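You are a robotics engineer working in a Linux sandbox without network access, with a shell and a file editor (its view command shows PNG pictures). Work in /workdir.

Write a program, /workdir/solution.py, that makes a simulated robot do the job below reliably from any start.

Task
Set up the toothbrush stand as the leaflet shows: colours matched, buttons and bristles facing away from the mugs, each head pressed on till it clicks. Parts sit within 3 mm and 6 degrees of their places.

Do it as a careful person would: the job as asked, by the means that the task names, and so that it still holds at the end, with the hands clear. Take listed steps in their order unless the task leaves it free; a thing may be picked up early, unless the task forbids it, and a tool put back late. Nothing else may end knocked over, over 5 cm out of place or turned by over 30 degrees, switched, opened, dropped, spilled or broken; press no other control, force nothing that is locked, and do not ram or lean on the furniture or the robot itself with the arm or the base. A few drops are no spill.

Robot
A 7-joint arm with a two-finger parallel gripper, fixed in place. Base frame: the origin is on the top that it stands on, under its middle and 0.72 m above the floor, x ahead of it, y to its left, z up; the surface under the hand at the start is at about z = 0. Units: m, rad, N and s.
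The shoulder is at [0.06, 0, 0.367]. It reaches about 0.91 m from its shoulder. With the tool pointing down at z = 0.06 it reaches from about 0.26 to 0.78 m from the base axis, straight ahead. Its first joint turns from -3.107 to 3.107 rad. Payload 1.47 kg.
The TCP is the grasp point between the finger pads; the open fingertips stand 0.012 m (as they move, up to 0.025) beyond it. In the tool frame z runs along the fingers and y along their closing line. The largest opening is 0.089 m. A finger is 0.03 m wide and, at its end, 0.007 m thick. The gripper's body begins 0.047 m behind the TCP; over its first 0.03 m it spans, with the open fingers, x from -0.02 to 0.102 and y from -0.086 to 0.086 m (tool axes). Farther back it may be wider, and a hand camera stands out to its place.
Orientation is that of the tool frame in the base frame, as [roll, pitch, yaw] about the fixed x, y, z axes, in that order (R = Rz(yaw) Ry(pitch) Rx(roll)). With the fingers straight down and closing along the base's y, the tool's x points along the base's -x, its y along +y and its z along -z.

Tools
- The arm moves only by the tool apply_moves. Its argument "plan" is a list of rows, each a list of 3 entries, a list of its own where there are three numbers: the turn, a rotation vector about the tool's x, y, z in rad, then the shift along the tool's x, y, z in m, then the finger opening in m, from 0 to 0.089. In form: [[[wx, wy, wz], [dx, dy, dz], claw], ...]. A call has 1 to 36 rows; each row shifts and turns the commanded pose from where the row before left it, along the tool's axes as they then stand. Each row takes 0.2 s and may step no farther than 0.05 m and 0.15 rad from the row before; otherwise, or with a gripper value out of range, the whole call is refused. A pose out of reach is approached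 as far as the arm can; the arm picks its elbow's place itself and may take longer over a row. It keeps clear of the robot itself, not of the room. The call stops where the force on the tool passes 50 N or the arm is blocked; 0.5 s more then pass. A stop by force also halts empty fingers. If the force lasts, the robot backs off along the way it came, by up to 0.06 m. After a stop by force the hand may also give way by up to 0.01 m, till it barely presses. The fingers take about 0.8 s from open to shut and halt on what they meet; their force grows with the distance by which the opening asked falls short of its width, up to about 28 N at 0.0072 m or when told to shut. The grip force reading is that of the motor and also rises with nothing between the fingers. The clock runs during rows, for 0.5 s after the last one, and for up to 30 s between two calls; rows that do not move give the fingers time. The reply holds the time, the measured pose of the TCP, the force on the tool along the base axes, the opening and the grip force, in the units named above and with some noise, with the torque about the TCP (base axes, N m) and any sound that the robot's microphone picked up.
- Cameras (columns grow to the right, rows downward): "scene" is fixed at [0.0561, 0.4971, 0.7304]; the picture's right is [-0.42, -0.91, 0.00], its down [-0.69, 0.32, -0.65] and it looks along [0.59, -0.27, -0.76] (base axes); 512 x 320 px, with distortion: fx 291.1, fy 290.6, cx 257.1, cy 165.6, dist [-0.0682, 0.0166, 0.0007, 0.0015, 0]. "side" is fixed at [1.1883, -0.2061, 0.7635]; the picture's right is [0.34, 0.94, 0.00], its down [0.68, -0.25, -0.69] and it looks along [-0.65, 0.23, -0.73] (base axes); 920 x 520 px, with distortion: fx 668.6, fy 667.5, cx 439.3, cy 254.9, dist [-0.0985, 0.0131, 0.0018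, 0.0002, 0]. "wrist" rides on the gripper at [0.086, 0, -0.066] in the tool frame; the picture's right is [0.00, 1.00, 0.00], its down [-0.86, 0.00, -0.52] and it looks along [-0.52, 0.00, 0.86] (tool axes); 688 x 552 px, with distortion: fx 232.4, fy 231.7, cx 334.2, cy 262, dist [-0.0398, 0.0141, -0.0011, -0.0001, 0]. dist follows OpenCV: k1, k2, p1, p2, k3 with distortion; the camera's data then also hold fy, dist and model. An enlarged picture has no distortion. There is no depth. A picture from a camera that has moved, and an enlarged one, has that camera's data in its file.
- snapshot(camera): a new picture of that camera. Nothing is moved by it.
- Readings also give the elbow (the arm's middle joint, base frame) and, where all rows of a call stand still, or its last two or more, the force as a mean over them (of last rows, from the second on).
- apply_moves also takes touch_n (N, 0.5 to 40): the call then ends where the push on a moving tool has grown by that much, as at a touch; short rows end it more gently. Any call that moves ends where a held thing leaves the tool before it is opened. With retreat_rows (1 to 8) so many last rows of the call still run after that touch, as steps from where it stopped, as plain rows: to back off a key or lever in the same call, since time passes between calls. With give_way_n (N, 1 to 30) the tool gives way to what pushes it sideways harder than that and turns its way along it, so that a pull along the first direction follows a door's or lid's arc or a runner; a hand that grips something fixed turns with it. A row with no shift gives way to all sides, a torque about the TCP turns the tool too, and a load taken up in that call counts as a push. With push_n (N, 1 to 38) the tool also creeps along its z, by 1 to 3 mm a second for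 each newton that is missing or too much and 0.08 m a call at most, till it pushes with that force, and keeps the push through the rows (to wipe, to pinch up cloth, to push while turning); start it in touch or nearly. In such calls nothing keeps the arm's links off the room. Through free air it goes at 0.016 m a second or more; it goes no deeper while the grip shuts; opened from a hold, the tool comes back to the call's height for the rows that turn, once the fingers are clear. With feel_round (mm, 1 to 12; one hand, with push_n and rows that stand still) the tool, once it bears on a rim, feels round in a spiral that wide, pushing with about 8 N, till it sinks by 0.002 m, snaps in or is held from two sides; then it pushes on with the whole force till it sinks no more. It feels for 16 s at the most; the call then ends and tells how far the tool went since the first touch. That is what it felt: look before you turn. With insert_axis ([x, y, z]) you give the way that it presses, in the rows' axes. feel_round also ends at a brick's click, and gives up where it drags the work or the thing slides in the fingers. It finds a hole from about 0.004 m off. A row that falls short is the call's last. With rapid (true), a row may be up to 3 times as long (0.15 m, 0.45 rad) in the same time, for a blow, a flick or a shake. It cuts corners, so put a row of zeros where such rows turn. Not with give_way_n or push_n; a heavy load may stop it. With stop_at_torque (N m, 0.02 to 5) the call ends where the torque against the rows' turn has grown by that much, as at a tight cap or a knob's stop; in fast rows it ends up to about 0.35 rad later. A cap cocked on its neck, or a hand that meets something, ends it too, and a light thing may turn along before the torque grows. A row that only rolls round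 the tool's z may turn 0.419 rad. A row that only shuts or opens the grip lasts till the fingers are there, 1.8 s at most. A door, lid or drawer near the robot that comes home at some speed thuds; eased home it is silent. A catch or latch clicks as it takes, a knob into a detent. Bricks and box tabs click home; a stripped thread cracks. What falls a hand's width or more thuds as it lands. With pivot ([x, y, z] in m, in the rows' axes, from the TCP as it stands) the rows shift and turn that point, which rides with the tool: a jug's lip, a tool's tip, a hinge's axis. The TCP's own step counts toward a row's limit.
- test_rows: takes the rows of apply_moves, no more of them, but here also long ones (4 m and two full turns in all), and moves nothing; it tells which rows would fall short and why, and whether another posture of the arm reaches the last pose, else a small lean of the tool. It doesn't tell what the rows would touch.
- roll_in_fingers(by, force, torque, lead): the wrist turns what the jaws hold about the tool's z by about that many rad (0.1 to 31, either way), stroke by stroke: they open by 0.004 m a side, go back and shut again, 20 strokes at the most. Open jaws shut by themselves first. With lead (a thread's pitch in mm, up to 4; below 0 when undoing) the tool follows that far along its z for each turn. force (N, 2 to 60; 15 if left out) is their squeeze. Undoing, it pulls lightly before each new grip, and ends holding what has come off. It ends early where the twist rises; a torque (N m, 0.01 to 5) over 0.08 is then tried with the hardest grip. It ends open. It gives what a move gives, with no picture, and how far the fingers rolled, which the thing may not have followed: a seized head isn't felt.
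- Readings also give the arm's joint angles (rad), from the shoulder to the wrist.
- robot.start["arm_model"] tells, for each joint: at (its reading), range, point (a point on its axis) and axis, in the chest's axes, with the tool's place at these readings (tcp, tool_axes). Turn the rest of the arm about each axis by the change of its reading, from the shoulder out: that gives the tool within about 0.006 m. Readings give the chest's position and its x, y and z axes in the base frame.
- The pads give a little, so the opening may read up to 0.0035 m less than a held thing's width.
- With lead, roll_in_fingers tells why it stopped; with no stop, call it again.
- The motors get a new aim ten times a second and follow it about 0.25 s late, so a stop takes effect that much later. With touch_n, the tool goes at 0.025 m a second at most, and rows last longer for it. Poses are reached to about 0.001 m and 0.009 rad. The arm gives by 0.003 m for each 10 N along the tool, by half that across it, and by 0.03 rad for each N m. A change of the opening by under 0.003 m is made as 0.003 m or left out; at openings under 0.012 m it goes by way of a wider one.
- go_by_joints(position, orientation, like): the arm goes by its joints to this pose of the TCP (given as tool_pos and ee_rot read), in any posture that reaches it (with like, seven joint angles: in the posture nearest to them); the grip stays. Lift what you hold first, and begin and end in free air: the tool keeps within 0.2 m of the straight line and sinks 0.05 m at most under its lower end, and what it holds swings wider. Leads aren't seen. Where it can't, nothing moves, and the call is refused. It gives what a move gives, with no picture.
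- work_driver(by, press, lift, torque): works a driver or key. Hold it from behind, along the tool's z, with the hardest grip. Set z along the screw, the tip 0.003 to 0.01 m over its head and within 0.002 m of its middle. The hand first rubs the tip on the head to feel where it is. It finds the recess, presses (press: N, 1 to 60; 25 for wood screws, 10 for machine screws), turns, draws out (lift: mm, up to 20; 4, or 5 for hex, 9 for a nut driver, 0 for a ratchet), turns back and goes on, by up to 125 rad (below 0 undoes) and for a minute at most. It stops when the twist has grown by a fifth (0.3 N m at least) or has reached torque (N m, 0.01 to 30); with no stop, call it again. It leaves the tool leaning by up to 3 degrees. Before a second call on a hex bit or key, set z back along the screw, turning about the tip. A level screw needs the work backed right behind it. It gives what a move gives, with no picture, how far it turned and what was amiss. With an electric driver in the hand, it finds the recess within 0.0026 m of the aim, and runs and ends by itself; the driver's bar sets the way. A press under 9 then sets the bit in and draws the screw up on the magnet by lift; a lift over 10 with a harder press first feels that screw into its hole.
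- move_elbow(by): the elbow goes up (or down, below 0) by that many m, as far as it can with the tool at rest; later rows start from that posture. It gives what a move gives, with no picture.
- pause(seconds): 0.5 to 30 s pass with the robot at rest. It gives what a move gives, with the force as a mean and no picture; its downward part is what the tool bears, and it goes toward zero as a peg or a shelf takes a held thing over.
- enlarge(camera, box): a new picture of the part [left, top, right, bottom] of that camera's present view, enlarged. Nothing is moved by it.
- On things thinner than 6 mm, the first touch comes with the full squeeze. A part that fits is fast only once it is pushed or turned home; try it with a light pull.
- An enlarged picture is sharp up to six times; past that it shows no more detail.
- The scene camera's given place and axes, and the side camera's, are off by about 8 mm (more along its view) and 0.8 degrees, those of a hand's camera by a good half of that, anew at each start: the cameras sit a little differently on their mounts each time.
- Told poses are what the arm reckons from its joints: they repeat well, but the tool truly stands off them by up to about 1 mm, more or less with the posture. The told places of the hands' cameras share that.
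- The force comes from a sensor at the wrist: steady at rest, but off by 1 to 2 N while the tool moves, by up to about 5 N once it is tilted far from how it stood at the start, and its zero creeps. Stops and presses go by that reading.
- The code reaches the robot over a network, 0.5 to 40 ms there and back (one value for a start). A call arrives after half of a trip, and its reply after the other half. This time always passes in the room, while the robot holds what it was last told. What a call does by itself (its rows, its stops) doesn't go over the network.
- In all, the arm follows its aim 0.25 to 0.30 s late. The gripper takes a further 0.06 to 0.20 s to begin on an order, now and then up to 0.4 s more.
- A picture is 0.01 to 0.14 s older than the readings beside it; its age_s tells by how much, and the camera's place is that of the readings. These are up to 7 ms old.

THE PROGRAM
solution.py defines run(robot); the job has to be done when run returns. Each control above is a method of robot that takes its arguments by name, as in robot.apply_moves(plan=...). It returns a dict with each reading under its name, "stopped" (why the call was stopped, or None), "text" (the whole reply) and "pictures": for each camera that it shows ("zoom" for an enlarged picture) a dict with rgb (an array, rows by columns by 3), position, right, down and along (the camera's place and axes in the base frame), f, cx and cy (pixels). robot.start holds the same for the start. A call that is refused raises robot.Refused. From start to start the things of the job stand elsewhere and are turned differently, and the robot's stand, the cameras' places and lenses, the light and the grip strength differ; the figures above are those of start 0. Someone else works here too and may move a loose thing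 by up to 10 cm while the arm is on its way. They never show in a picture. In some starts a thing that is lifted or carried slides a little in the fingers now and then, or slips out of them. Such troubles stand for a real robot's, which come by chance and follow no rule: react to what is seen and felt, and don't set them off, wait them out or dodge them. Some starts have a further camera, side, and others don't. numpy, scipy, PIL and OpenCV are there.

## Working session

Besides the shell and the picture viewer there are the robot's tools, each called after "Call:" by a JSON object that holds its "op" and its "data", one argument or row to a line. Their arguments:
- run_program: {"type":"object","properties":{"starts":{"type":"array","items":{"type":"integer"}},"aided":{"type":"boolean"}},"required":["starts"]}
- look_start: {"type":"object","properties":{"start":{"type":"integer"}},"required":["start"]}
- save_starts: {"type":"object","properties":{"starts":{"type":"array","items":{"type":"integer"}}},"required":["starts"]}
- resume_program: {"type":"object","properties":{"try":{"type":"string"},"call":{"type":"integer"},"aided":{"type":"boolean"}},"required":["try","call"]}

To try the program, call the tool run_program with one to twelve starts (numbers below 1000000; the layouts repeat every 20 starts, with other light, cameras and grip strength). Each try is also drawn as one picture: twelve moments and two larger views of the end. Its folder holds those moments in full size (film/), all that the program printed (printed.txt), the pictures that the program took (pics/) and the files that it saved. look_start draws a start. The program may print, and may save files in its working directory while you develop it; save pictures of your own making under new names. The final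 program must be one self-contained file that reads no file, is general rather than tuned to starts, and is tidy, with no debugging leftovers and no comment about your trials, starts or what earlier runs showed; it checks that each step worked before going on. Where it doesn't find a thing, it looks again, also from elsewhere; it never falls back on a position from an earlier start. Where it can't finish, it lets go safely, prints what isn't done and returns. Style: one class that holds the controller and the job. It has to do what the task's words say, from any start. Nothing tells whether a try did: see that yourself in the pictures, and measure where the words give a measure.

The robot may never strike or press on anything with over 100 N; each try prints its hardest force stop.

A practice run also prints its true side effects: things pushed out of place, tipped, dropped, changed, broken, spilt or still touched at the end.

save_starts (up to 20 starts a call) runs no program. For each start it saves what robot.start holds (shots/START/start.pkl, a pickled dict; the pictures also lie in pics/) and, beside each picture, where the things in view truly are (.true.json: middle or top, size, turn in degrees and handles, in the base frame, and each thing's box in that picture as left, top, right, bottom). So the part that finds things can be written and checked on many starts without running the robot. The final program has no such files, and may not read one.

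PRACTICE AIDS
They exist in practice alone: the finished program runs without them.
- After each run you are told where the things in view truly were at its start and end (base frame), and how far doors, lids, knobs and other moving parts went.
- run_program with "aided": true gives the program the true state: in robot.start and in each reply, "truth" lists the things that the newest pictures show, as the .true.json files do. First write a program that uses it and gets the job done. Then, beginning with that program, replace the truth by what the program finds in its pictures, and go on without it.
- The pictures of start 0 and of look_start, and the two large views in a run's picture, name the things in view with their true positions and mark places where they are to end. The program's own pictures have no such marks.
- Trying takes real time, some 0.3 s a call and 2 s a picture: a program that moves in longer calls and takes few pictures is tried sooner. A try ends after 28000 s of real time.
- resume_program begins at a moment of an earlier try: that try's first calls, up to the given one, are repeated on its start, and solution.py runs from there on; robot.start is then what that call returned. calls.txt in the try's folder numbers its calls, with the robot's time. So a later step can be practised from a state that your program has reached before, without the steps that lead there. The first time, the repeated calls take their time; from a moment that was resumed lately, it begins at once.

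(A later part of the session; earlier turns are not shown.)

```bash
cd /workdir && ls && wc -l src/*.py solution.py && cat src/a_shapes.py
```

```text
build.py
cal0.npy
cal_fixf.npy
cal_freef,sp.npy
cal_freef.npy
d1.txt
d2.txt
dev.py
dry.py
ds.py
h.txt
layouts.pkl
lib0.py
m_parts.py
m_rect.py
m_stand.py
mklay.py
mont.py
pics
runs
sheet.py
shots
solution.py
src
start0
t1.py
t2.py
t3.py
t4.py
t5.py
t6.py
t7.py
t8.py
v
vis0.py
x_survey.py
   221 src/a_shapes.py
   210 src/b_vision.py
   138 src/c_search.py
   217 src/d_arm.py
    38 src/dbg.py
   125 src/e_look.py
    99 src/f_plan.py
   227 src/g_job.py
     3 src/z_run.py
  1278 solution.py
  2556 total
"""Set up the toothbrush stand in the leaflet's order: mugs, toothpaste, handles, rings, heads.

Every part is a few convex solids whose outlines are fitted to the pictures of the hand camera.
A part's frame has its origin in the middle of its foot and z up; buttons and bristles face -y.
The stand's frame has x along the row, toward the toothpaste, and y toward the mugs.
"""
from functools import lru_cache
from itertools import permutations, product
from types import SimpleNamespace

import cv2
import numpy as np
from scipy.spatial import ConvexHull, cKDTree
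from scipy.spatial.transform import Rotation

MM = 0.001
DEG = np.pi / 180
UP = np.array([0.0, 0.0, 1.0])
OPEN = 0.089
TRIES = 7

COLOURS = ("blue", "pink", "green", "yellow")
# Hue from, hue to (degrees) and least saturation, after white balance.
HUES = {"blue": (200, 240, 0.30), "pink": (318, 368, 0.22), "green": (75, 140, 0.28),
        "yellow": (36, 64, 0.50), "teal": (148, 198, 0.28)}

PLATE = 18 * MM
ROW = (-105 * MM, -35 * MM, 35 * MM, 105 * MM)
PAD_Y = 65 * MM
CUP = (163 * MM, 58 * MM)
SHOULDER, NECK, SHAFT = 122 * MM, 132 * MM, 151 * MM
HEIGHT = {"mug": 72 * MM, "tube": 120 * MM, "handle": SHAFT, "ring": 10 * MM, "head": 76 * MM}


def frame(axes=None, origin=(0, 0, 0)):
    pose = np.eye(4)
    if axes is not None:
        pose[:3, :3] = axes
    pose[:3, 3] = origin
    return pose


def turn(vector):
    return cv2.Rodrigues(np.asarray(vector, float))[0]


def turn_between(a, b):
    """Rotation vector, in the outer axes, that takes pose a to pose b."""
    return Rotation.from_matrix(b[:3, :3] @ a[:3, :3].T).as_rotvec()


def upright(x, y, z, yaw=0.0):
    return frame(turn(UP * yaw), (x, y, z))


def shifted(pose, by):
    return frame(pose[:3, :3], pose[:3, 3] + by)


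def raised(pose, by):
    return shifted(pose, UP * by)


def twisted(pose, twist, about):
    """The pose after a shift and a turn (six numbers) in the frame `about`."""
    return about @ frame(turn(twist[3:]), twist[:3]) @ inverse(about) @ pose


def inverse(pose):
    return frame(pose[:3, :3].T, -pose[:3, :3].T @ pose[:3, 3])


def carry(pose, points):
    return np.asarray(points) @ pose[:3, :3].T + pose[:3, 3]


def wrap(angle, period=2 * np.pi):
    return (angle + period / 2) % period - period / 2


def yaw_of(pose):
    return np.arctan2(pose[1, 0] - pose[0, 1], pose[0, 0] + pose[1, 1])


def tilt_of(pose):
    return np.arccos(np.clip(pose[2, 2], -1, 1))


def pointing(heading, lean):
    """Tool axes with the camera looking toward `heading` and the fingers swung that way by `lean`."""
    return turn(UP * heading) @ np.diag([-1.0, 1.0, -1.0]) @ turn([0, -lean, 0])


def solid(paint, points_mm, traced=True):
    points = np.asarray(points_mm, float) * MM
    hull = ConvexHull(points)
    middle = (points.min(0) + points.max(0)) / 2
    return SimpleNamespace(paint=paint, traced=traced and paint != "red", points=points[hull.vertices],
                           faces=points[hull.simplices], planes=np.unique(hull.equations.round(7), axis=0),
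                           middle=middle, radius=np.linalg.norm(points - middle, axis=1).max())


def oval(half_x, half_y, z, at=(0, 0), count=32):
    angle = np.arange(count) * 2 * np.pi / count
    return np.c_[at[0] + half_x * np.cos(angle), at[1] + half_y * np.sin(angle), np.full(count, z)]


def lathe(paint, *profile, at=(0, 0), traced=True):
    return solid(paint, np.vstack([oval(r, r, z, at) for r, z in profile]), traced)


def block(paint, xs, ys, zs, traced=True):
    return solid(paint, list(product(xs, ys, zs)), traced)


def rounded_block(paint, xs, ys, zs, radius):
    ball = np.array([p for p in product((-1, 0, 1), repeat=3) if any(p)], float)
    ball *= radius / np.linalg.norm(ball, axis=1, keepdims=True)
    corners = product(*[(low + radius, high - radius) for low, high in (xs, ys, zs)])
    return solid(paint, np.vstack([ball + corner for corner in corners]))


def tube_part(paint, *heights):
    shares = (np.array(heights) - 20) / 100
    return solid(paint, np.vstack([oval(14.6 + 7.4 * s, 14.6 * (1 - s ** 1.9) + 0.3 * s, z)
                                   for s, z in zip(shares, heights)]))


@lru_cache(maxsize=None)
def shape_of(kind, colour):
    """The solids of a part, in millimetres; the stand's colour is that of its four places."""
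    if kind == "mug":
        return [lathe(colour, (28.35, 0), (24.5, 70), (22.5, 72))]
    if kind == "ring":
        return [lathe(colour, (9.2, 0), (9.8, 0.6), (9.8, 9.4), (9.2, 10))]
    if kind == "tube":
        return [lathe("teal", (15.1, 0), (15.1, 20)), tube_part("white", 20, 34), tube_part("red", 34, 39),
                tube_part("teal", 39, 48, 57.5), tube_part("white", 57.5, 74, 90, 105, 120)]
    if kind == "handle":
        rim = oval(5.2, 8.7, 0)
        rim[:, 2] = -np.sqrt(13.7 ** 2 - rim[:, 0] ** 2)
        button = np.vstack([rim, oval(4.8, 8.05, -14)])[:, [0, 2, 1]] + [0, 0, 78]
        return [lathe("white", (12.7, 0), (13.6, 1), (13.6, 26)),
                lathe(colour, (13.65, 26), (13.65, 58)),
                lathe("white", (13.6, 58), (13.6, 88), (10.8, 121), (10, 122)),
                lathe("white", (5.1, 122), (5.1, 131.4), (4.5, 132)),
                lathe("steel", (3, 132), (3, 149.5), (1.8, 151)),
                solid(colour, button)]
    if kind == "head":
        return [lathe("white", (6.8, 0), (7.25, 0.5), (7.25, 18), (3.8, 40)),
                lathe("white", (3.8, 40), (3.4, 53)),
                rounded_block("white", (-5.9, 5.9), (-2.5, 2.85), (52, 76), 2.3),
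                block("white", (-4.1, 4.1), (-11.1, -2.5), (54.4, 63.3)),
                block("teal", (-4.1, 4.1), (-11.1, -2.5), (63.3, 66.4)),
                block("white", (-4.1, 4.1), (-11.1, -2.5), (66.4, 74.5))]
    solids = [block("white", (-145, 189), (-25, 101), (-18, 0), traced=False),
              lathe("white", (19.5, 0), (19.5, 14), at=np.divide(CUP, MM), traced=False)]
    for x, paint in zip(np.divide(ROW, MM), colour):
        solids.append(lathe(paint, (23.65, 0), (22.25, 7.2), at=(x, PAD_Y / MM)))
        solids.append(lathe(paint, (17.9, 0), (17.9, 21.4), (17.2, 22.1), at=(x, 0)))
    return solids


def fingertip(opening):
    """How far the fingertips stand beyond the TCP; they swing on links as they close."""
    return np.sqrt(0.055 ** 2 - (opening / 2 - 0.009) ** 2) - 0.030


@lru_cache(maxsize=None)
def hand_shape(opening):
    """The solids of the gripper in the tool frame, the two pads first."""
    tip, half = fingertip(opening) / MM, opening / 2 / MM
    pad = [*product((-13, 13), (0, 7), (1,)), *product((-15, 15), (0, 8), (-3,)), *product((-15, 15), (0, 10), (-37,))]
    knuckle = [*product((-14, 14), (4, 14), (-16,)), *product((-14, 14), (4, 27), (-46,)),
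               *product((-15, 15), (10, 41), (-62,))]
    link = [*product((-15, 15), (10, 41), (-62,)), *product((-15, 15), (30 - half, 55 - half), (-95 - tip,))]
    fingers = [solid("hand", (np.array(points) + [0, half, tip]) * [1, side, 1])
               for points in (pad, knuckle, link) for side in (-1, 1)]
    return fingers + [solid("hand", [*product((-20, 20), (-36, 36), (-45,)), *product((-21, 21), (-54, 54), (-60,)),
                                     *product((-38, 38), (-45, 45), (-150,))]),
                      block("hand", (-64, -30), (-22, 22), (-130, -68))]


CAMERA_BODY = [block("hand", (68, 104), (-15, 15), (-92, -47)),
               solid("hand", [*product((20,), (-6, 6), (-125, -105)), *product((75,), (-6, 6), (-92, -72))])]


@lru_cache(maxsize=None)
def skin_of(kind, colour):
    """Points spread over a part's surface."""
    gap = (8 if kind == "stand" else 4) * MM
    points = []
    for face in np.concatenate([body.faces for body in shape_of(kind, colour)]):
        count = int(np.ptp(face, axis=0).max() / gap) + 1
        a, b = np.triu_indices(count + 1)
        points.append(np.c_[a, b - a, count - b] @ face / count)
    points = np.vstack(points)
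    points = points[np.argsort(-np.hypot(points[:, 0], points[:, 1]) - points[:, 2])]
    return points[np.unique((points // gap).astype(int), axis=0, return_index=True)[1]]


def skin(thing, pose=None):
    return carry(thing.pose if pose is None else pose, skin_of(thing.kind, thing.colour))


def distance_to(solids, points):
    """A lower bound of the least distance from the points to the solids."""
    least = np.inf
    for body in solids:
        near = points[np.linalg.norm(points - body.middle, axis=1) < body.radius + 0.05]
        if len(near):
            least = min(least, (near @ body.planes[:, :3].T + body.planes[:, 3]).max(1).min())
    return least


def new_thing(kind, colour, pose):
    return SimpleNamespace(kind=kind, colour=colour, pose=pose, shape=shape_of(kind, colour),
                           name=f"{colour} {kind}" if colour in COLOURS else kind, seat=None,
                           done=False, tries=0, last=None)
```

```bash
cd /workdir && cat src/b_vision.py src/c_search.py
```

```text
def white_of(rgb):
    """The colour cast of a picture, from its bright and nearly grey pixels."""
    pixels = rgb[::3, ::3].reshape(-1, 3).astype(float) + 1
    level = pixels.mean(1)
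    pixels = pixels[(np.ptp(pixels, axis=1) < 0.25 * level) & (level > np.median(level)) & (level < 245)]
    return np.median(pixels / pixels.mean(1, keepdims=True), axis=0) if len(pixels) else np.ones(3)


def make_view(picture, white):
    """A picture without distortion or colour cast, with its camera's told pose."""
    focal = np.array([picture["f"], picture.get("fy", picture["f"])], float)
    centre = np.array([picture["cx"], picture["cy"]], float)
    rgb = picture["rgb"]
    if picture.get("dist") is not None:
        matrix = np.array([[focal[0], 0, centre[0]], [0, focal[1], centre[1]], [0, 0, 1]])
        rgb = cv2.undistort(rgb, matrix, np.array(picture["dist"], float))
    image = cv2.GaussianBlur((rgb / (255 * white)).astype(np.float32), (0, 0), 0.8)
    hue, saturation, value = cv2.split(cv2.cvtColor(image, cv2.COLOR_RGB2HSV))
    masks = {paint: ((hue - low) % 360 < high - low) & (saturation > least) & (value > 0.1)
             for paint, (low, high, least) in HUES.items()}
    masks["white"] = masks["steel"] = (saturation < 0.16) & (value > 0.27)
    masks["grey"] = saturation * value < 0.16 * np.maximum(value, 0.3)
    axes = Rotation.from_matrix(np.array([picture[k] for k in ("right", "down", "along")]).T).as_matrix()
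    told = frame(axes, picture["position"])
    return SimpleNamespace(told=told, pose=told, focal=focal, centre=centre, masks=masks, hand=[],
                           size=np.array(rgb.shape[1::-1]), lab=cv2.cvtColor(image.clip(0, 1), cv2.COLOR_RGB2Lab))


def depth_in(view, points):
    return (points - view.pose[:3, 3]) @ view.pose[:3, 2]


def project(view, points):
    local = (points - view.pose[:3, 3]) @ view.pose[:3, :3]
    return local[..., :2] / np.maximum(local[..., 2:], MM) * view.focal + view.centre


def rays_of(view, pixels):
    return np.c_[(pixels - view.centre) / view.focal, np.ones(len(pixels))] @ view.pose[:3, :3].T


def in_frame(view, pixels, margin=0):
    return ((pixels >= margin) & (pixels <= view.size - 1 - margin)).all(-1)


def painted(view, paint, pixels):
    index = np.clip(np.rint(pixels), 0, view.size - 1).astype(int)
    return view.masks[paint][index[..., 1], index[..., 0]]


def first_hits(view, pixels, things):
    """For each pixel the thing, the solid and the paint that its ray meets first (-1, -1, "" for none)."""
    rays = rays_of(view, pixels)
    rays /= np.linalg.norm(rays, axis=1, keepdims=True)
    nearest = np.full(len(rays), np.inf)
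    which, piece, paint = np.full(len(rays), -1), np.full(len(rays), -1), np.full(len(rays), "", "U8")
    for i, thing in enumerate(things):
        eye, local = carry(inverse(thing.pose), view.pose[:3, 3]), rays @ thing.pose[:3, :3]
        for j, body in enumerate(thing.shape):
            to = body.middle - eye
            near = np.flatnonzero(to @ to - (local @ to) ** 2 < body.radius ** 2)
            if not len(near):
                continue
            slope = local[near] @ body.planes[:, :3].T
            slope[slope == 0] = 1e-12
            reach = -(body.planes[:, :3] @ eye + body.planes[:, 3]) / slope
            enter = np.where(slope < 0, reach, -np.inf).max(1)
            hit = (enter > 0) & (enter < np.where(slope > 0, reach, np.inf).min(1)) & (enter < nearest[near])
            near = near[hit]
            nearest[near], which[near], piece[near], paint[near] = enter[hit], i, j, body.paint
    return which, piece, paint


def outline(view, thing, others=(), count=60):
    """Points on the thing's visible outlines and colour borders, with outward normals in the picture."""
    points, normals, owner = [np.empty((0, 3))], [np.empty((0, 2))], []
    for j, body in enumerate(thing.shape):
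        corners = carry(thing.pose, body.points)
        if not body.traced or depth_in(view, corners).min() < 10 * MM:
            continue
        pixels = project(view, corners)
        a = cv2.convexHull(pixels.astype(np.float32), returnPoints=False)[:, 0]
        b = np.roll(a, -1)
        sides = pixels[b] - pixels[a]
        lengths = np.linalg.norm(sides, axis=1) + 1e-9
        ends = np.cumsum(lengths)
        gap = max(2.0, ends[-1] / count)
        along = np.arange(gap / 2, ends[-1], gap)
        k = np.searchsorted(ends, along)
        back = ((ends[k] - along) / lengths[k])[:, None]
        points.append(corners[a[k]] * back + corners[b[k]] * (1 - back))
        normals.append(sides[k, ::-1] * [1, -1] / lengths[k, None])
        owner += [j] * len(k)
    points, normals, owner = np.vstack(points), np.vstack(normals), np.array(owner, int)
    pixels = project(view, points)
    which, piece, paint = first_hits(view, np.vstack([pixels - 1.5 * normals, pixels + 1.5 * normals]),
                                     [thing, *view.hand, *others])
    inner, outer = slice(len(pixels)), slice(len(pixels), None)
    keep = (in_frame(view, pixels, 4) & (which[inner] == 0) & (piece[inner] == owner) & (paint[outer] != "hand")
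            & ((paint[inner] != paint[outer]) | ((which[outer] > 0) & (paint[inner] == "white"))))
    return SimpleNamespace(points=points[keep], pixels=pixels[keep], normals=normals[keep],
                           paint=paint[inner][keep], piece=owner[keep])


def tally(views, thing, others=(), slack=1.2 * MM):
    """For each solid: how many outline points show its paint inside and not outside, and how many were tried."""
    hits, counts = np.zeros(len(thing.shape)), np.zeros(len(thing.shape))
    for view in views:
        line = outline(view, thing, others, count=40)
        step = np.maximum(1.5, slack * view.focal[0] / depth_in(view, line.points))[:, None] * line.normals
        for paint in set(line.paint) - {"steel"}:
            own = line.paint == paint
            good = (painted(view, paint, (line.pixels - step)[own])
                    & ~painted(view, paint, (line.pixels + step)[own]))
            np.add.at(hits, line.piece[own], good)
            np.add.at(counts, line.piece[own], 1)
    return hits, counts


def likeness(views, thing, others=()):
    """From 0 to 1: how well the thing's outlines match the pictures."""
    hits, counts = tally(views, thing, others)
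    weights = np.array([0.4 if body.paint == "white" else 1.0 for body in thing.shape]) * np.minimum(counts, 12)
    return float(weights @ (hits / np.maximum(counts, 1)) / max(weights.sum(), 12))


def is_gone(view, thing, others):
    """Whether the picture shows the thing's place well, and other colours there than the thing's."""
    points = skin(thing)
    pixels = project(view, points[::len(points) // 120 + 1])
    pixels = pixels[in_frame(view, pixels, 12)]
    if len(pixels) < 20 or depth_in(view, points).min() < 30 * MM:
        return False
    which, _, paints = first_hits(view, pixels, [thing, *view.hand, *others])
    marks = [mark for paint in set(paints[which == 0]) - {"red"}
             for mark in painted(view, paint, pixels[(which == 0) & (paints == paint)])]
    return len(marks) >= 20 and np.mean(marks) < 0.35


def find_edges(view, line, reach):
    """How far along each normal the picture's edge lies (pixels), and how much to trust it."""
    steps = np.arange(-np.ceil(reach) - 3, np.ceil(reach) + 3.1, 0.5)
    track = line.pixels[:, None] + line.normals[:, None] * steps[:, None]
    lab = cv2.remap(view.lab, track.astype(np.float32), None, cv2.INTER_LINEAR, borderMode=cv2.BORDER_REPLICATE)
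    grey = np.isin(line.paint, ("white", "steel"))
    lab[~grey, :, 0] *= 0.3
    slope = np.linalg.norm(lab[:, 2:] - lab[:, :-2], axis=2)
    inside = np.zeros(track.shape[:2], bool)
    for paint in set(line.paint):
        own = line.paint == paint
        inside[own] = painted(view, "grey" if paint in ("white", "steel") else paint, track[own])
    before, here, after = slope[:, 4:-6], slope[:, 5:-5], slope[:, 6:-4]
    fitting = inside[:, :-12] * np.where(inside[:, 12:], np.where(grey, 0.5, 0.0)[:, None], 1.0)
    trust = (here >= before) * (here >= after) * fitting * np.minimum(here / 5, 1) ** 2
    steps = steps[6:-6]
    best = (np.arange(len(trust)), np.argmax(trust * here ** 0.25 / (1 + (steps / reach) ** 2), axis=1))
    bend = np.minimum(before[best] - 2 * here[best] + after[best], -1e-6)
    return steps[best[1]] + 0.25 * (before[best] - after[best]) / bend, trust[best]


def support(views, thing, others=()):
    """From 0 to 1: how much of the thing's outline lies right on edges of the pictures."""
    marks = [np.zeros(10)]
    for view in views:
        line = outline(view, thing, others)
        if len(line.pixels):
            slack = max(1.0, 0.3 * MM * view.focal[0] / depth_in(view, line.points).mean())
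            miss, trust = find_edges(view, line, 2 * slack)
            marks.append(np.minimum(2 * trust, 1) * np.exp(-0.5 * (miss / slack) ** 2))
    return float(np.concatenate(marks).mean())


def pixel_rates(view, line, about):
    """How each outline point moves along its normal for a twist of the thing in the frame `about`."""
    local = carry(inverse(view.pose), line.points)
    scaled = line.normals * view.focal / local[:, 2:]
    rate = np.c_[scaled, -(scaled * local[:, :2]).sum(1) / local[:, 2]] @ view.pose[:3, :3].T @ about[:3, :3]
    return np.c_[rate, np.cross(carry(inverse(about), line.points), rate)]


def solve_edges(rates, misses, trust, spread, drift, sigma):
    """The robust least-squares step, with the drift so far held back by the spreads `sigma`."""
    step = np.zeros(len(sigma))
    for widen in (4, 2, 1, 1):
        weights = 0.5 * trust / (1 + ((misses - rates @ step) / (widen * spread)) ** 2) ** 2
        normal = rates.T @ (rates * weights[:, None]) + np.diag(sigma ** -2.0)
        step = np.linalg.solve(normal, rates.T @ (weights * misses) - drift / sigma ** 2)
    return step


def fit(views, thing, sigma, others=(), about=None, reach=4 * MM):
    """Move the thing's outlines onto the pictures' edges; `sigma` is its freedom in the frame `about`."""
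    first, sigma = thing.pose, np.maximum(sigma, 1e-6)
    about = first if about is None else about
    drift = np.zeros(6)
    for share in (1, 0.7, 0.45, 0.3, 0.15, 0.1):
        parts = []
        for view in views:
            line = outline(view, thing, others)
            if len(line.pixels):
                span = max(2.5, share * reach * view.focal[0] / depth_in(view, line.points).mean())
                parts.append((pixel_rates(view, line, about @ frame(None, drift[:3])),
                              *find_edges(view, line, span), np.full(len(line.pixels), max(1.0, span / 3))))
        if not parts:
            break
        drift += solve_edges(*map(np.concatenate, zip(*parts)), drift, sigma)
        thing.pose = twisted(first, drift, about)
    return likeness(views, thing, others)


# Where a part must (+1) and must not (-1) show a paint ("own": its colour): millimetres along its
# axis, toward the camera and to both sides.
PROBES = {
    "mug": [("own", 1, 36, 0, 0), ("own", 1, 8, 26, 0), ("own", 1, 36, 0, 20), ("own", 1, 66, -15, 0),
            ("own", -1, 36, 0, 34), ("own", -1, 78, -28, 0), ("own", -1, -5, 32, 0)],
    "ring": [("own", 1, 7, 9, 0), ("own", 1, 9, 0, 7.5), ("own", 1, 9, -7.5, 0),
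             ("own", -1, 7, 0, 15), ("own", -1, 13, -13, 0), ("own", -1, -3, 13, 0)],
    "handle": [("own", 1, 42, 13.5, 0), ("own", 1, 42, 10, 8), ("white", 1, 12, 13.5, 0), ("white", 1, 105, 12, 0),
               ("own", -1, 42, 0, 19), ("own", -1, 12, 13.5, 0)],
    "tube": [("teal", 1, 10, 15, 0), ("teal", 1, 10, 11, 9), ("teal", 1, 48, 14, 0), ("white", 1, 105, 0, 0),
             ("teal", -1, 10, 0, 21), ("teal", -1, -6, 18, 0)],
    "head": [("white", 1, 10, 2, 0), ("white", 1, 2, 4, 0), ("white", 1, 26, 0, 0), ("white", 1, 70, 0, 0),
             ("white", -1, 8, 0, 12), ("white", -1, 36, 0, 12), ("white", -1, -3, 11, 0)]}


def probe_scores(views, thing, feet, axis):
    """How well the part would match the pictures with its foot at each of `feet` and this axis."""
    probes = [(thing.colour if paint == "own" else paint, sign, z * MM, front * MM, way * side * MM)
              for paint, sign, z, front, side in PROBES[thing.kind] for way in ((1, -1) if side else (1,))]
    signs = np.array([probe[1] for probe in probes])
    weights = np.where(signs > 0, 1 / (signs > 0).sum(), -1 / (signs < 0).sum())

    def shows(view, feet, probes):
        front = view.pose[:3, 3] - feet
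        front -= np.outer(front @ axis, axis)
        front /= np.linalg.norm(front, axis=1, keepdims=True) + 1e-9
        side = np.cross(axis, front)
        pixels = [project(view, feet + z * axis + f * front + s * side) for _, _, z, f, s in probes]
        return (np.array([painted(view, probe[0], p) for probe, p in zip(probes, pixels)]),
                np.all([in_frame(view, p) for p in pixels], axis=0), pixels[0])

    needed = min(2, len(views))
    votes = sum(marks[0] & seen for marks, seen, _ in (shows(view, feet, probes[:1]) for view in views))
    live = np.flatnonzero(votes >= needed)
    total, count = np.zeros(len(live)), np.zeros(len(live))
    for view in views:
        marks, seen, pixels = shows(view, feet[live], probes)
        score = np.maximum(weights @ marks, 0)
        seen[score > 0] &= first_hits(view, pixels[score > 0], view.hand)[0] < 0
        total += seen * score ** 2
        count += seen & (score > 0)
    scores = np.zeros(len(feet))
    scores[live] = total / (count + 1)
    return scores


def peaks(scores, points, apart, count):
    found, scores = [], scores.copy()
    while len(found) < count and len(scores) and scores.max() > 0.1:
        found.append(int(scores.argmax()))
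        scores[np.linalg.norm(points - points[found[-1]], axis=1) < apart] = 0
    return found


def best_spin(views, thing, others):
    """Turn a part that has a front about its axis to where it matches best."""
    if thing.kind in ("mug", "ring"):
        return
    first, scores = thing.pose, []
    spins = np.arange(0, 180 if thing.kind == "tube" else 360, 10) * DEG
    for spin in spins:
        thing.pose = first @ upright(0, 0, 0, spin)
        scores.append(tally(views, thing, others, slack=0.8 * MM)[0].sum())
    scores = np.array(scores)
    thing.pose = first @ upright(0, 0, 0, spins[np.argmax(2 * scores + np.roll(scores, 1) + np.roll(scores, -1))])


def find_stand(view, height):
    """The best match for the stand in one picture: its score, pose and order of colours."""
    spots = []
    for colour in COLOURS:
        _, _, stats, middles = cv2.connectedComponentsWithStats(view.masks[colour].astype(np.uint8))
        rays = rays_of(view, middles[1:])
        depth = (height + 7 * MM - view.pose[2, 3]) / np.minimum(rays[:, 2], -1e-3)
        area = stats[1:, cv2.CC_STAT_AREA] * (depth / view.focal[0]) ** 2
        pads = (area > 4e-4) & (area < 6e-3) & (depth < 2)
        spots += list((view.pose[:3, 3] + rays * depth[:, None])[pads])
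    marks = [[(x, PAD_Y, 7 * MM), (x - 14 * MM, PAD_Y, 7 * MM), (x + 14 * MM, PAD_Y, 7 * MM),
              (x - 16 * MM, 0, 18 * MM), (x + 16 * MM, 0, 18 * MM)] for x in ROW]
    blanks = [(x + 35 * MM, y, 0) for x in ROW for y in (PAD_Y / 2, 90 * MM)]
    best = (0.0, None, None)
    for a, b in permutations(spots, 2):
        gap = np.linalg.norm(b - a) / (ROW[1] - ROW[0])
        places = round(gap)
        if not 1 <= places <= 3 or abs(gap - places) > 0.2:
            continue
        for first in range(4 - places):
            pose = upright(*(a + b)[:2] / 2, height, np.arctan2(*(b - a)[1::-1]))
            pose = pose @ frame(None, (-(ROW[first] + ROW[first + places]) / 2, -PAD_Y, 0))
            pixels = project(view, carry(pose, marks))
            shown = {c: (painted(view, c, pixels) & in_frame(view, pixels)).mean(1) for c in COLOURS}
            order = max(permutations(COLOURS), key=lambda o: sum(shown[c][i] for i, c in enumerate(o)))
            score = (0.8 * np.mean([shown[c][i] for i, c in enumerate(order)])
                     + 0.2 * painted(view, "white", project(view, carry(pose, blanks))).mean())
            if score > best[0]:
                best = (score, pose, order)
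    return best


def triangulate(first, second):
    """Points in space from the features that two pictures share."""
    finder = cv2.SIFT_create(contrastThreshold=0.02)
    (keys_a, marks_a), (keys_b, marks_b) = (finder.detectAndCompute((view.lab[..., 0] * 2.55).astype(np.uint8), None)
                                            for view in (first, second))
    if min(len(keys_a), len(keys_b)) < 2:
        return np.empty((0, 3))
    pairs = np.array([(keys_a[a.queryIdx].pt, keys_b[a.trainIdx].pt)
                      for a, b in cv2.BFMatcher().knnMatch(marks_a, marks_b, k=2)
                      if a.distance < 0.7 * b.distance]).reshape(-1, 2, 2)
    along_a, along_b = rays_of(first, pairs[:, 0]), rays_of(second, pairs[:, 1])
    across = np.cross(along_a, along_b)
    depth = (np.cross(second.pose[:3, 3] - first.pose[:3, 3], along_b) * across).sum(1) / ((across ** 2).sum(1) + 1e-12)
    points = first.pose[:3, 3] + along_a * depth[:, None]
    return points[(depth > 0.05) & (depth < 1) & (np.linalg.norm(project(second, points) - pairs[:, 1], axis=1) < 1.2)]


def sheet_through(points):
    """Points over the whole of the flat, upright sheet that most of these lie on: the leaflet."""
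    if len(points) < 8:
        return np.empty((0, 3))
    trios = points[np.random.default_rng(0).integers(len(points), size=(300, 3))]
    normals = np.cross(trios[:, 1] - trios[:, 0], trios[:, 2] - trios[:, 0])
    gaps = np.einsum("ijk,ik->ij", points - trios[:, :1], normals)
    points = points[max(abs(gaps) < 6 * MM * np.linalg.norm(normals, axis=1, keepdims=True), key=np.sum)]
    if len(points) < 8 or np.ptp(points[:, 2]) < 0.04:
        return np.empty((0, 3))
    middle = points.mean(0)
    normal = np.linalg.svd(points - middle, full_matrices=False)[2][2]
    if abs(normal[2]) > 0.7:
        return np.empty((0, 3))
    across = np.cross(normal, UP) / np.linalg.norm(normal[:2])
    rise = np.cross(across, normal) / np.linalg.norm(normal[:2])
    sides = (points - middle) @ across
    return np.array([middle + side * across + (z - middle[2]) * rise
                     for side in np.arange(sides.min() - 0.04, sides.max() + 0.05, 0.012)
                     for z in np.arange(0, points[:, 2].max() + 0.13, 0.012)])
```

```bash
cd /workdir && cat src/d_arm.py src/e_look.py
```

```text
# For each kind: width at the grip, height of the grip's middle and its distance from the fingertips.
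GRIPS = {"mug": (52 * MM, 56 * MM, 12 * MM), "tube": (23.5 * MM, 74 * MM, 12 * MM), "handle": (27 * MM, 97 * MM, 10 * MM),
         "ring": (19.6 * MM, 6 * MM, 4 * MM), "head": (14.4 * MM, 16 * MM, 6 * MM)}
# The same for a part that lies.
LYING_GRIPS = {"mug": (53 * MM, 42 * MM, 10 * MM), "tube": (31 * MM, 36 * MM, 3 * MM), "handle": (27 * MM, 45 * MM, 3 * MM),
               "ring": (19.6 * MM, 5 * MM, 0), "head": (12 * MM, 30 * MM, 0)}
# How far above its seat a part's foot first meets what takes it.
ENTRY = {"mug": 8 * MM, "tube": 14 * MM, "handle": 22 * MM, "ring": SHAFT - SHOULDER, "head": SHAFT - NECK}
# How far a pose may be off, in shifts and turns: for a part on the mat, a part in its seat and the stand.
STANDING = np.array([5 * MM, 5 * MM, 0, 0, 0, 20 * DEG])
SEATED = np.array([0.7 * MM, 0.7 * MM, 0.5 * MM, 1.5 * DEG, 1.5 * DEG, 8 * DEG])
STEADY = np.array([MM, MM, 0.6 * MM, 0.1 * DEG, 0.1 * DEG, 0.3 * DEG])
STILL = [[0.0] * 3, [0.0] * 3]


class Setback(Exception):
    """A step did not work out; a new look may mend it."""


def grasp_on(kind, heading, lean):
    """The tool's pose in the frame of an upright part that it holds."""
    width, height, depth = GRIPS[kind]
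    aside = np.clip(-20 * MM * lean, -6 * MM, 6 * MM) if kind == "ring" else 0
    height = max(height, 2 * MM + depth * np.cos(lean) + (13 * MM - abs(aside)) * abs(np.sin(lean)))
    return frame(pointing(heading, lean), UP * height) @ frame(None, (aside, 0, depth - fingertip(width)))


@lru_cache(maxsize=None)
def grasps_on(kind, colour):
    """The grasps in which only the pads touch an upright part, and a cost for how awkward each is."""
    headings = {"tube": (0, 180), "handle": range(30, 151, 10)}.get(kind, range(0, 360, 15))
    body, found = hand_shape(GRIPS[kind][0])[2:] + CAMERA_BODY, []
    for heading, lean in product(np.array(headings) * DEG, np.arange(-0.7, 0.71, 0.1)):
        grasp = grasp_on(kind, heading, lean)
        if distance_to(body, carry(inverse(grasp), skin_of(kind, colour))) > MM:
            found.append((4 * lean ** 2 + (0.3 * np.cos(heading) ** 2 if kind in ("handle", "head") else 0), grasp))
    return [np.array(column) for column in zip(*found)]


class ToothbrushStand:
    """The controller of the arm and its camera, and the job."""

    def __init__(self, robot):
        start, model = robot.start, robot.start["arm_model"]
        self.robot = robot
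        self.read(start)
        self.grip = OPEN
        chest = frame(np.array(start["chest axes"]).T, start["chest position"])
        self.rest, self.limits = np.array(model["at"]), np.array(model["range"])
        self.pivots, self.axes = carry(chest, model["point"]), np.array(model["axis"]) @ chest[:3, :3].T
        self.axes /= np.linalg.norm(self.axes, axis=1, keepdims=True)
        self.rest_tool = chest @ frame(Rotation.from_matrix(np.array(model["tool_axes"]).T).as_matrix(), model["tcp"])
        self.white = white_of(start["pictures"]["wrist"]["rgb"])
        self.lens = make_view(start["pictures"]["wrist"], self.white)
        self.mount = inverse(self.tool) @ self.lens.told
        self.correction = np.eye(4)
        self.mat = 8 * MM
        self.stand, self.things = None, []
        self.clutter = self.floor = np.empty((0, 3))
        self.held, self.in_hand = None, None

    # Moving

    def read(self, reply):
        self.reply = reply
        self.tool = frame(Rotation.from_euler("xyz", reply["ee_rot"]).as_matrix(), reply["tool_pos"])
        self.opening, self.force = reply["gripper_width"], np.array(reply["ft_force"])

    def rows_through(self, poses, step):
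        """Rows from where the tool is through these poses, none longer than `step`."""
        rows, here = [], self.tool
        for pose in poses:
            spin, shift = turn_between(here, pose), pose[:3, 3] - here[:3, 3]
            count = int(max(np.linalg.norm(shift) / step, np.linalg.norm(spin) / 0.14)) + 1
            for _ in range(count):
                rows.append([(spin @ here[:3, :3] / count).tolist(), (shift @ here[:3, :3] / count).tolist(), self.grip])
                here = frame(turn(spin / count) @ here[:3, :3], here[:3, 3] + shift / count)
        return rows

    def play(self, rows, **options):
        """Run the rows; returns why they stopped, or None."""
        for first in range(0, len(rows), 36):
            self.read(self.robot.apply_moves(plan=rows[first:first + 36], **options))
            dbg_reply(self, rows, options)  #DBG
            if self.reply["stopped"]:
                return self.reply["stopped"]
        return None

    def move(self, *poses, step=0.03, **options):
        return self.play(self.rows_through(poses, step) + [[*STILL, self.grip]], **options)

        self.grip = float(np.clip(opening, 0, OPEN))
        return self.play([[*STILL, self.grip]] * 3)

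    def azimuth(self, pose):
        return np.arctan2(*(pose[:2, 3] - self.pivots[0, :2])[::-1])

    def wrist_turn(self, pose):
        """The turn of the hand from where its camera looks toward the robot: about the last joint's angle."""
        return wrap(self.azimuth(pose) - np.arctan2(pose[1, 1], pose[0, 1]) - np.pi / 2)

    def postures(self, poses):
        """For each pose: the joint angles with the elbow up, the joints' places and the strain (inf: out of reach)."""
        poses = np.array(poses)
        joints = np.array([[self.azimuth(pose), 0.3, 0, 2.0, 0, 0.9, self.wrist_turn(pose)] for pose in poses])
        for _ in range(20):
            axes, origin = np.tile(np.eye(3), (len(poses), 1, 1)), np.zeros((len(poses), 3))
            places, hinges = [], []
            for i in range(7):
                places.append(axes @ self.pivots[i] + origin)
                hinges.append(axes @ self.axes[i])
                axes = axes @ Rotation.from_rotvec(np.outer(joints[:, i] - self.rest[i], self.axes[i])).as_matrix()
                origin = places[-1] - axes @ self.pivots[i]
            places, hinges = np.stack(places, 1), np.stack(hinges, 1)
            tcp = axes @ self.rest_tool[:3, 3] + origin
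            spin = Rotation.from_matrix(poses[:, :3, :3] @ (axes @ self.rest_tool[:3, :3]).transpose(0, 2, 1))
            miss = np.c_[poses[:, :3, 3] - tcp, 0.3 * spin.as_rotvec()]
            rates = np.concatenate([np.cross(hinges, tcp[:, None] - places), 0.3 * hinges], axis=2)
            rates[:, 2] = 0
            step = (rates @ np.linalg.solve(rates.transpose(0, 2, 1) @ rates + 1e-4 * np.eye(6), miss[..., None]))[..., 0]
            joints = np.clip(joints + step / np.maximum(1, abs(step).max(1, keepdims=True) / 0.5), *self.limits.T)
        places = np.concatenate([places, places[:, 5:6] + hinges[:, 5:6] * np.array([[0.035], [-0.035]])], axis=1)
        elbow, roll, pitch, last = joints[:, 3:].T
        room = np.array([(elbow - 0.62) / 0.5, (3.14 - elbow) / 0.2, (1.75 - abs(roll)) / 0.9, (pitch - 0.12) / 0.3,
                         (2.85 - abs(last)) / 0.7])
        strain = (np.clip(1 - room, 0, None) ** 2).sum(0)
        strain[(room.min(0) < 0) | (np.linalg.norm(miss, axis=1) > MM)] = np.inf
        return joints, places, strain

    # Keeping clear

    def others(self, *left_out):
        return [thing for thing in [self.stand, *self.things]
                if thing is not None and thing.pose is not None and not any(thing is out for out in left_out)]

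    def obstacles(self, *left_out):
        return np.vstack([self.clutter, *(skin(thing) for thing in self.others(self.held, *left_out))])

    def hand_room(self, poses, opening, points):
        """The least distance between the hand at these poses and the points or the mat."""
        solids = hand_shape(round(opening, 3)) + CAMERA_BODY
        corners, least = np.vstack([body.points for body in solids]), np.inf
        for pose in poses:
            near = points[abs(points - carry(pose, (0.02, 0, -0.06))).max(1) < 0.17]
            least = min(least, distance_to(solids, carry(inverse(pose), near)),
                        carry(pose, corners)[:, 2].min() - self.mat + 8 * MM)
        return least

    @staticmethod
    def arm_room(places, points):
        """The least distance between the arm's links and the points."""
        least = np.inf
        points = points[points[:, 2] > places[:, 3:, 2].min() - 0.1]
        for joints in places if len(points) else ():
            for a, b in ((joints[1], joints[3]), (joints[3], joints[5]), (joints[5], joints[6]), joints[7:]):
                share = np.clip((points - a) @ (b - a) / ((b - a) @ (b - a)), 0, 1)
                least = min(least, np.linalg.norm(points - a - np.outer(share, b - a), axis=1).min() - 0.055)
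        return least

    def load_room(self, poses, points):
        """The least distance between the held thing and the points."""
        if self.held is None:
            return np.inf
        corners = np.vstack([body.points for body in self.held.shape])
        return min(min(distance_to(self.held.shape, carry(inverse(pose), points)),
                       carry(pose, corners)[:, 2].min() - self.mat) for pose in np.array(poses) @ self.in_hand)

    def arc(self, goal):
        """Poses from the tool to the goal round the robot's base, with the last joint kept in its range."""
        start, base = self.tool, self.pivots[0] * [1, 1, 0]
        sweep = self.azimuth(goal) - self.azimuth(start)
        spin = sweep - (self.wrist_turn(goal) - self.wrist_turn(start))
        lean = turn_between(start, upright(0, 0, 0, -spin) @ goal)
        near, far = start[:3, 3] - base, turn(-UP * sweep) @ (goal[:3, 3] - base)
        count = int(max(np.linalg.norm(goal[:3, 3] - start[:3, 3]) / 0.02, abs(spin) / 0.11,
                        np.linalg.norm(lean) / 0.08)) + 2
        shares = (1 - np.cos(np.linspace(0, np.pi, count + 1))) / 4 + np.linspace(0, 0.5, count + 1)
        return [frame(turn(UP * spin * s) @ turn(lean * s) @ start[:3, :3],
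                      base + turn(UP * sweep * s) @ (near + (far - near) * s)) for s in shares]

    def route(self, goal):
        """The lowest way to the goal that is within reach and keeps clear of everything."""
        arc, points = self.arc(goal), self.obstacles()
        heights = np.array([pose[2, 3] for pose in arc])
        run = np.r_[0, np.cumsum(np.linalg.norm(np.diff([pose[:2, 3] for pose in arc], axis=0), axis=1))]
        opening = self.opening if self.held else max(self.opening, self.grip)
        best, best_room = None, 4 * MM
        for level, slope in product(np.arange(heights.min(), 0.42, 0.02), (1.0, np.inf)):
            ramps = np.minimum(heights[0] + slope * (run + 1e-9), heights[-1] + slope * (run[-1] - run + 1e-9))
            path = [raised(pose, max(0, min(level, ramp) - z)) for pose, z, ramp in zip(arc, heights, ramps)]
            room = min(self.hand_room(path, opening, points), self.load_room(path, points))
            if room <= best_room:
                continue
            _, places, strain = self.postures(path)
            room = min(room, self.arm_room(places[::2], points))
            if room > best_room and np.isfinite(strain[3:-1]).all():
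                best, best_room = path + [goal], room
                if room > 16 * MM:
                    break
        return best

    def travel(self, goal):
        path = self.route(goal)
        if path is None:
            raise Setback("no clear way for the hand")
        stopped = self.move(*path, step=0.04)
        if stopped:
            raise Setback(f"the move was stopped: {stopped}")

    def unfold(self, goal):
        """Go up, then by the joints to the goal, with the elbow up and the last joint mid-range."""
        self.move(raised(self.tool, max(0, goal[2, 3] - self.tool[2, 3])))
        self.read(self.robot.go_by_joints(position=goal[:3, 3].tolist(), like=self.postures([goal])[0][0].tolist(),
                                          orientation=Rotation.from_matrix(goal[:3, :3]).as_euler("xyz").tolist()))
        self.move(goal)

    # Looking

    def look(self, at=None):
        """A picture of the hand camera; with `at`, enlarged round these points."""
        if at is None:
            self.read(self.robot.snapshot(camera="wrist"))
        else:
            self.lens.pose = self.tool @ self.mount @ self.correction
            pixels = np.clip(project(self.lens, at), 0, self.lens.size)
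            half = np.clip((np.ptp(pixels, axis=0) / 2 + 12) / self.lens.size, 1 / 12, 0.5).max() * self.lens.size
            middle = np.clip((pixels.min(0) + pixels.max(0)) / 2, half, self.lens.size - half)
            box = np.r_[middle - half, middle + half].astype(int).tolist()
            self.read(self.robot.enlarge(camera="wrist", box=box))
        view = make_view(self.reply["pictures"]["wrist" if at is None else "zoom"], self.white)
        view.pose, self.mount = view.told @ self.correction, inverse(self.tool) @ view.told
        view.hand = [SimpleNamespace(pose=self.tool, shape=hand_shape(round(self.opening, 3)))]
        dbg_view(self, view)  #DBG
        return view

    def viewpoint(self, target, wrist_turn, lean, distance):
        """The tool pose from which the camera looks at the target."""
        tool = frame(pointing(self.azimuth(frame(None, target)) + np.pi - wrist_turn, lean))
        camera = tool @ self.mount
        return shifted(tool, target - distance * camera[:3, 2] - camera[:3, 3])

    def locate_stand(self):
        """Find the stand roughly, from the first pictures or else by looking round."""
        guesses = [find_stand(make_view(picture, white_of(picture["rgb"])), self.mat + PLATE)
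                   for picture in self.robot.start["pictures"].values()]
        targets = [pose[:3, 3] for score, pose, _ in sorted(guesses, key=lambda guess: -guess[0]) if score > 0.7]
        targets += [self.pivots[0] * [1, 1, 0] + turn(UP * angle * DEG) @ [0.45, 0, 0] for angle in (0, -50, 50, -95, 95)]
        for target in targets:
            goal = self.viewpoint(target, 0, -0.2, 0.45)
            if np.isfinite(self.postures([goal])[2][0]):
                self.unfold(goal)
                view = self.look()
                score, pose, order = find_stand(view, self.mat + PLATE)
                if score > 0.85:
                    self.stand = new_thing("stand", order, pose)
                    return view
        raise RuntimeError("the stand was not found")

    def calibrate(self, views, doubt):
        """Fit the stand's pose and the camera's true place on the hand to several pictures together."""
        first, drift = self.stand.pose, np.zeros(12)
        sigma = np.array([20 * MM, 20 * MM, doubt, 1e-6, 1e-6, 5 * DEG, *[5 * MM] * 3, *[DEG] * 3])
        for reach in np.array([13, 10, 7, 5, 3, 2, 1.5, 1.5]) * MM:
            parts = []
            for view in views:
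                line = outline(view, self.stand, self.others(self.stand))
                span = max(2.5, reach * view.focal[0] / depth_in(view, line.points).mean())
                rates = np.c_[pixel_rates(view, line, self.stand.pose), -pixel_rates(view, line, view.pose)]
                parts.append((rates, *find_edges(view, line, span), np.full(len(rates), max(1.0, span / 3))))
            drift += solve_edges(*map(np.concatenate, zip(*parts)), drift, sigma)
            self.stand.pose, self.correction = twisted(first, drift[:6], first), frame(turn(drift[9:]), drift[6:9])
            for view in views:
                view.pose = view.told @ self.correction
        dbg('cal', (drift[6:9] / MM).round(2), (drift[9:] / DEG).round(2), show(self.stand.pose), likeness(views, self.stand))  #DBG
        if likeness(views, self.stand) < 0.7:
            raise RuntimeError("the pictures of the stand don't agree")

    def survey(self):
        """Look over the whole mat from several sides: the stand, the camera, the parts and what else stands near."""
        wide, close = [self.locate_stand()], []
        for spot, wrist_turn, lean, distance in (((0.02, 0.02), 1.5, 0, 0.35), ((-0.17, -0.06), 0.5, -0.3, 0.36),
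                                                 ((0, 0.02), 0, -0.4, 0.33), ((0, 0.02), -0.9, 0.15, 0.35),
                                                 ((0, 0.02), -1.7, -0.1, 0.34), ((0.18, -0.05), -0.3, 0, 0.36)):
            goal = self.viewpoint(carry(self.stand.pose, (*spot, 0)), wrist_turn, lean, distance)
            goal = raised(goal, max(0, 0.26 - goal[2, 3]))
            if self.route(goal) is None:
                continue
            self.travel(goal)
            wide.append(self.look())
            if abs(spot[0]) < 0.1:
                close.append(self.look(skin(self.stand)))
        self.calibrate(close, 0.02 * MM)
        for view in wide:
            view.pose = view.told @ self.correction
        self.things = [new_thing(kind, colour, None) for kind in ("mug", "handle", "ring") for colour in self.stand.colour]
        self.things += [new_thing("tube", None, None)] + [new_thing("head", None, None) for _ in ROW]
        for thing in self.things:
            self.search(thing, wide)
        points = np.vstack([triangulate(a, b) for a, b in zip(wide, wide[1:])])
        pins = [thing.pose[:3, 3] + UP * z for thing in self.others() if thing.kind == "head" for z in (5 * MM, 15 * MM)]
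        self.clutter = np.vstack([self.without_parts(points), *pins])
        feet = np.array([thing.pose[:3, 3] for thing in self.others()])
        grid = np.mgrid[-1:1:0.015, -1:1:0.015].reshape(2, -1).T
        edges = ConvexHull(feet[:, :2], qhull_options="QJ").equations
        grid = grid[(grid @ edges[:, :2].T + edges[:, 2]).max(1) < 0]
        self.floor = np.c_[grid, np.full(len(grid), self.mat)]

    def without_parts(self, points):
        """Those of the points that lie close together, above the table and on none of the parts, and the leaflet."""
        points = points[(points[:, 2] > 0.04) & (np.linalg.norm(points - self.stand.pose[:3, 3], axis=1) < 0.7)
                        & (np.linalg.norm((points - self.pivots[0])[:, :2], axis=1) > 0.17)]
        known = np.vstack([skin(thing)[::5] for thing in self.others()])
        points = points[cKDTree(known).query(points)[0] > 0.03]
        points = points[cKDTree(points).query_ball_point(points, 0.03, return_length=True) > 3]
        return np.vstack([points, sheet_through(points)])

    def search(self, thing, views, near=None):
        """Find a thing that stands on the mat, anywhere or within a hand's span of `near`."""
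        if near is None:
            grid = np.mgrid[-0.5:0.45:2.5 * MM, -0.3:0.24:2.5 * MM].reshape(2, -1).T
            feet = carry(self.stand.pose, np.c_[grid, np.full(len(grid), -PLATE)])
        else:
            grid = np.mgrid[-0.14:0.14:1.5 * MM, -0.14:0.14:1.5 * MM].reshape(2, -1).T
            feet = np.c_[grid + near[:2], np.full(len(grid), self.mat)]
        others = self.others(thing, self.held)
        taken = np.vstack([skin(other)[:, :2] for other in others])
        feet = feet[cKDTree(taken).query(feet[:, :2], distance_upper_bound=0.02)[0] > 8 * MM]
        scores = probe_scores(views, thing, feet, UP)
        best, best_pose = 0.8, None
        for k in peaks(scores, feet, 12 * MM, 3):
            thing.pose = upright(*feet[k])
            fit(views, thing, STANDING * [1, 1, 0, 0, 0, 0], others)
            best_spin(views, thing, others)
            score = scores[k] + fit(views, thing, STANDING, others)
            dbg2('   cand', thing.name, round(scores[k], 2), round(score, 2), show(thing.pose))  #DBG
            if score > best:
                best, best_pose = score, thing.pose
        thing.pose = best_pose
        dbg('search', thing.name, round(best, 2), show(best_pose))  #DBG
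        return best_pose is not None
```

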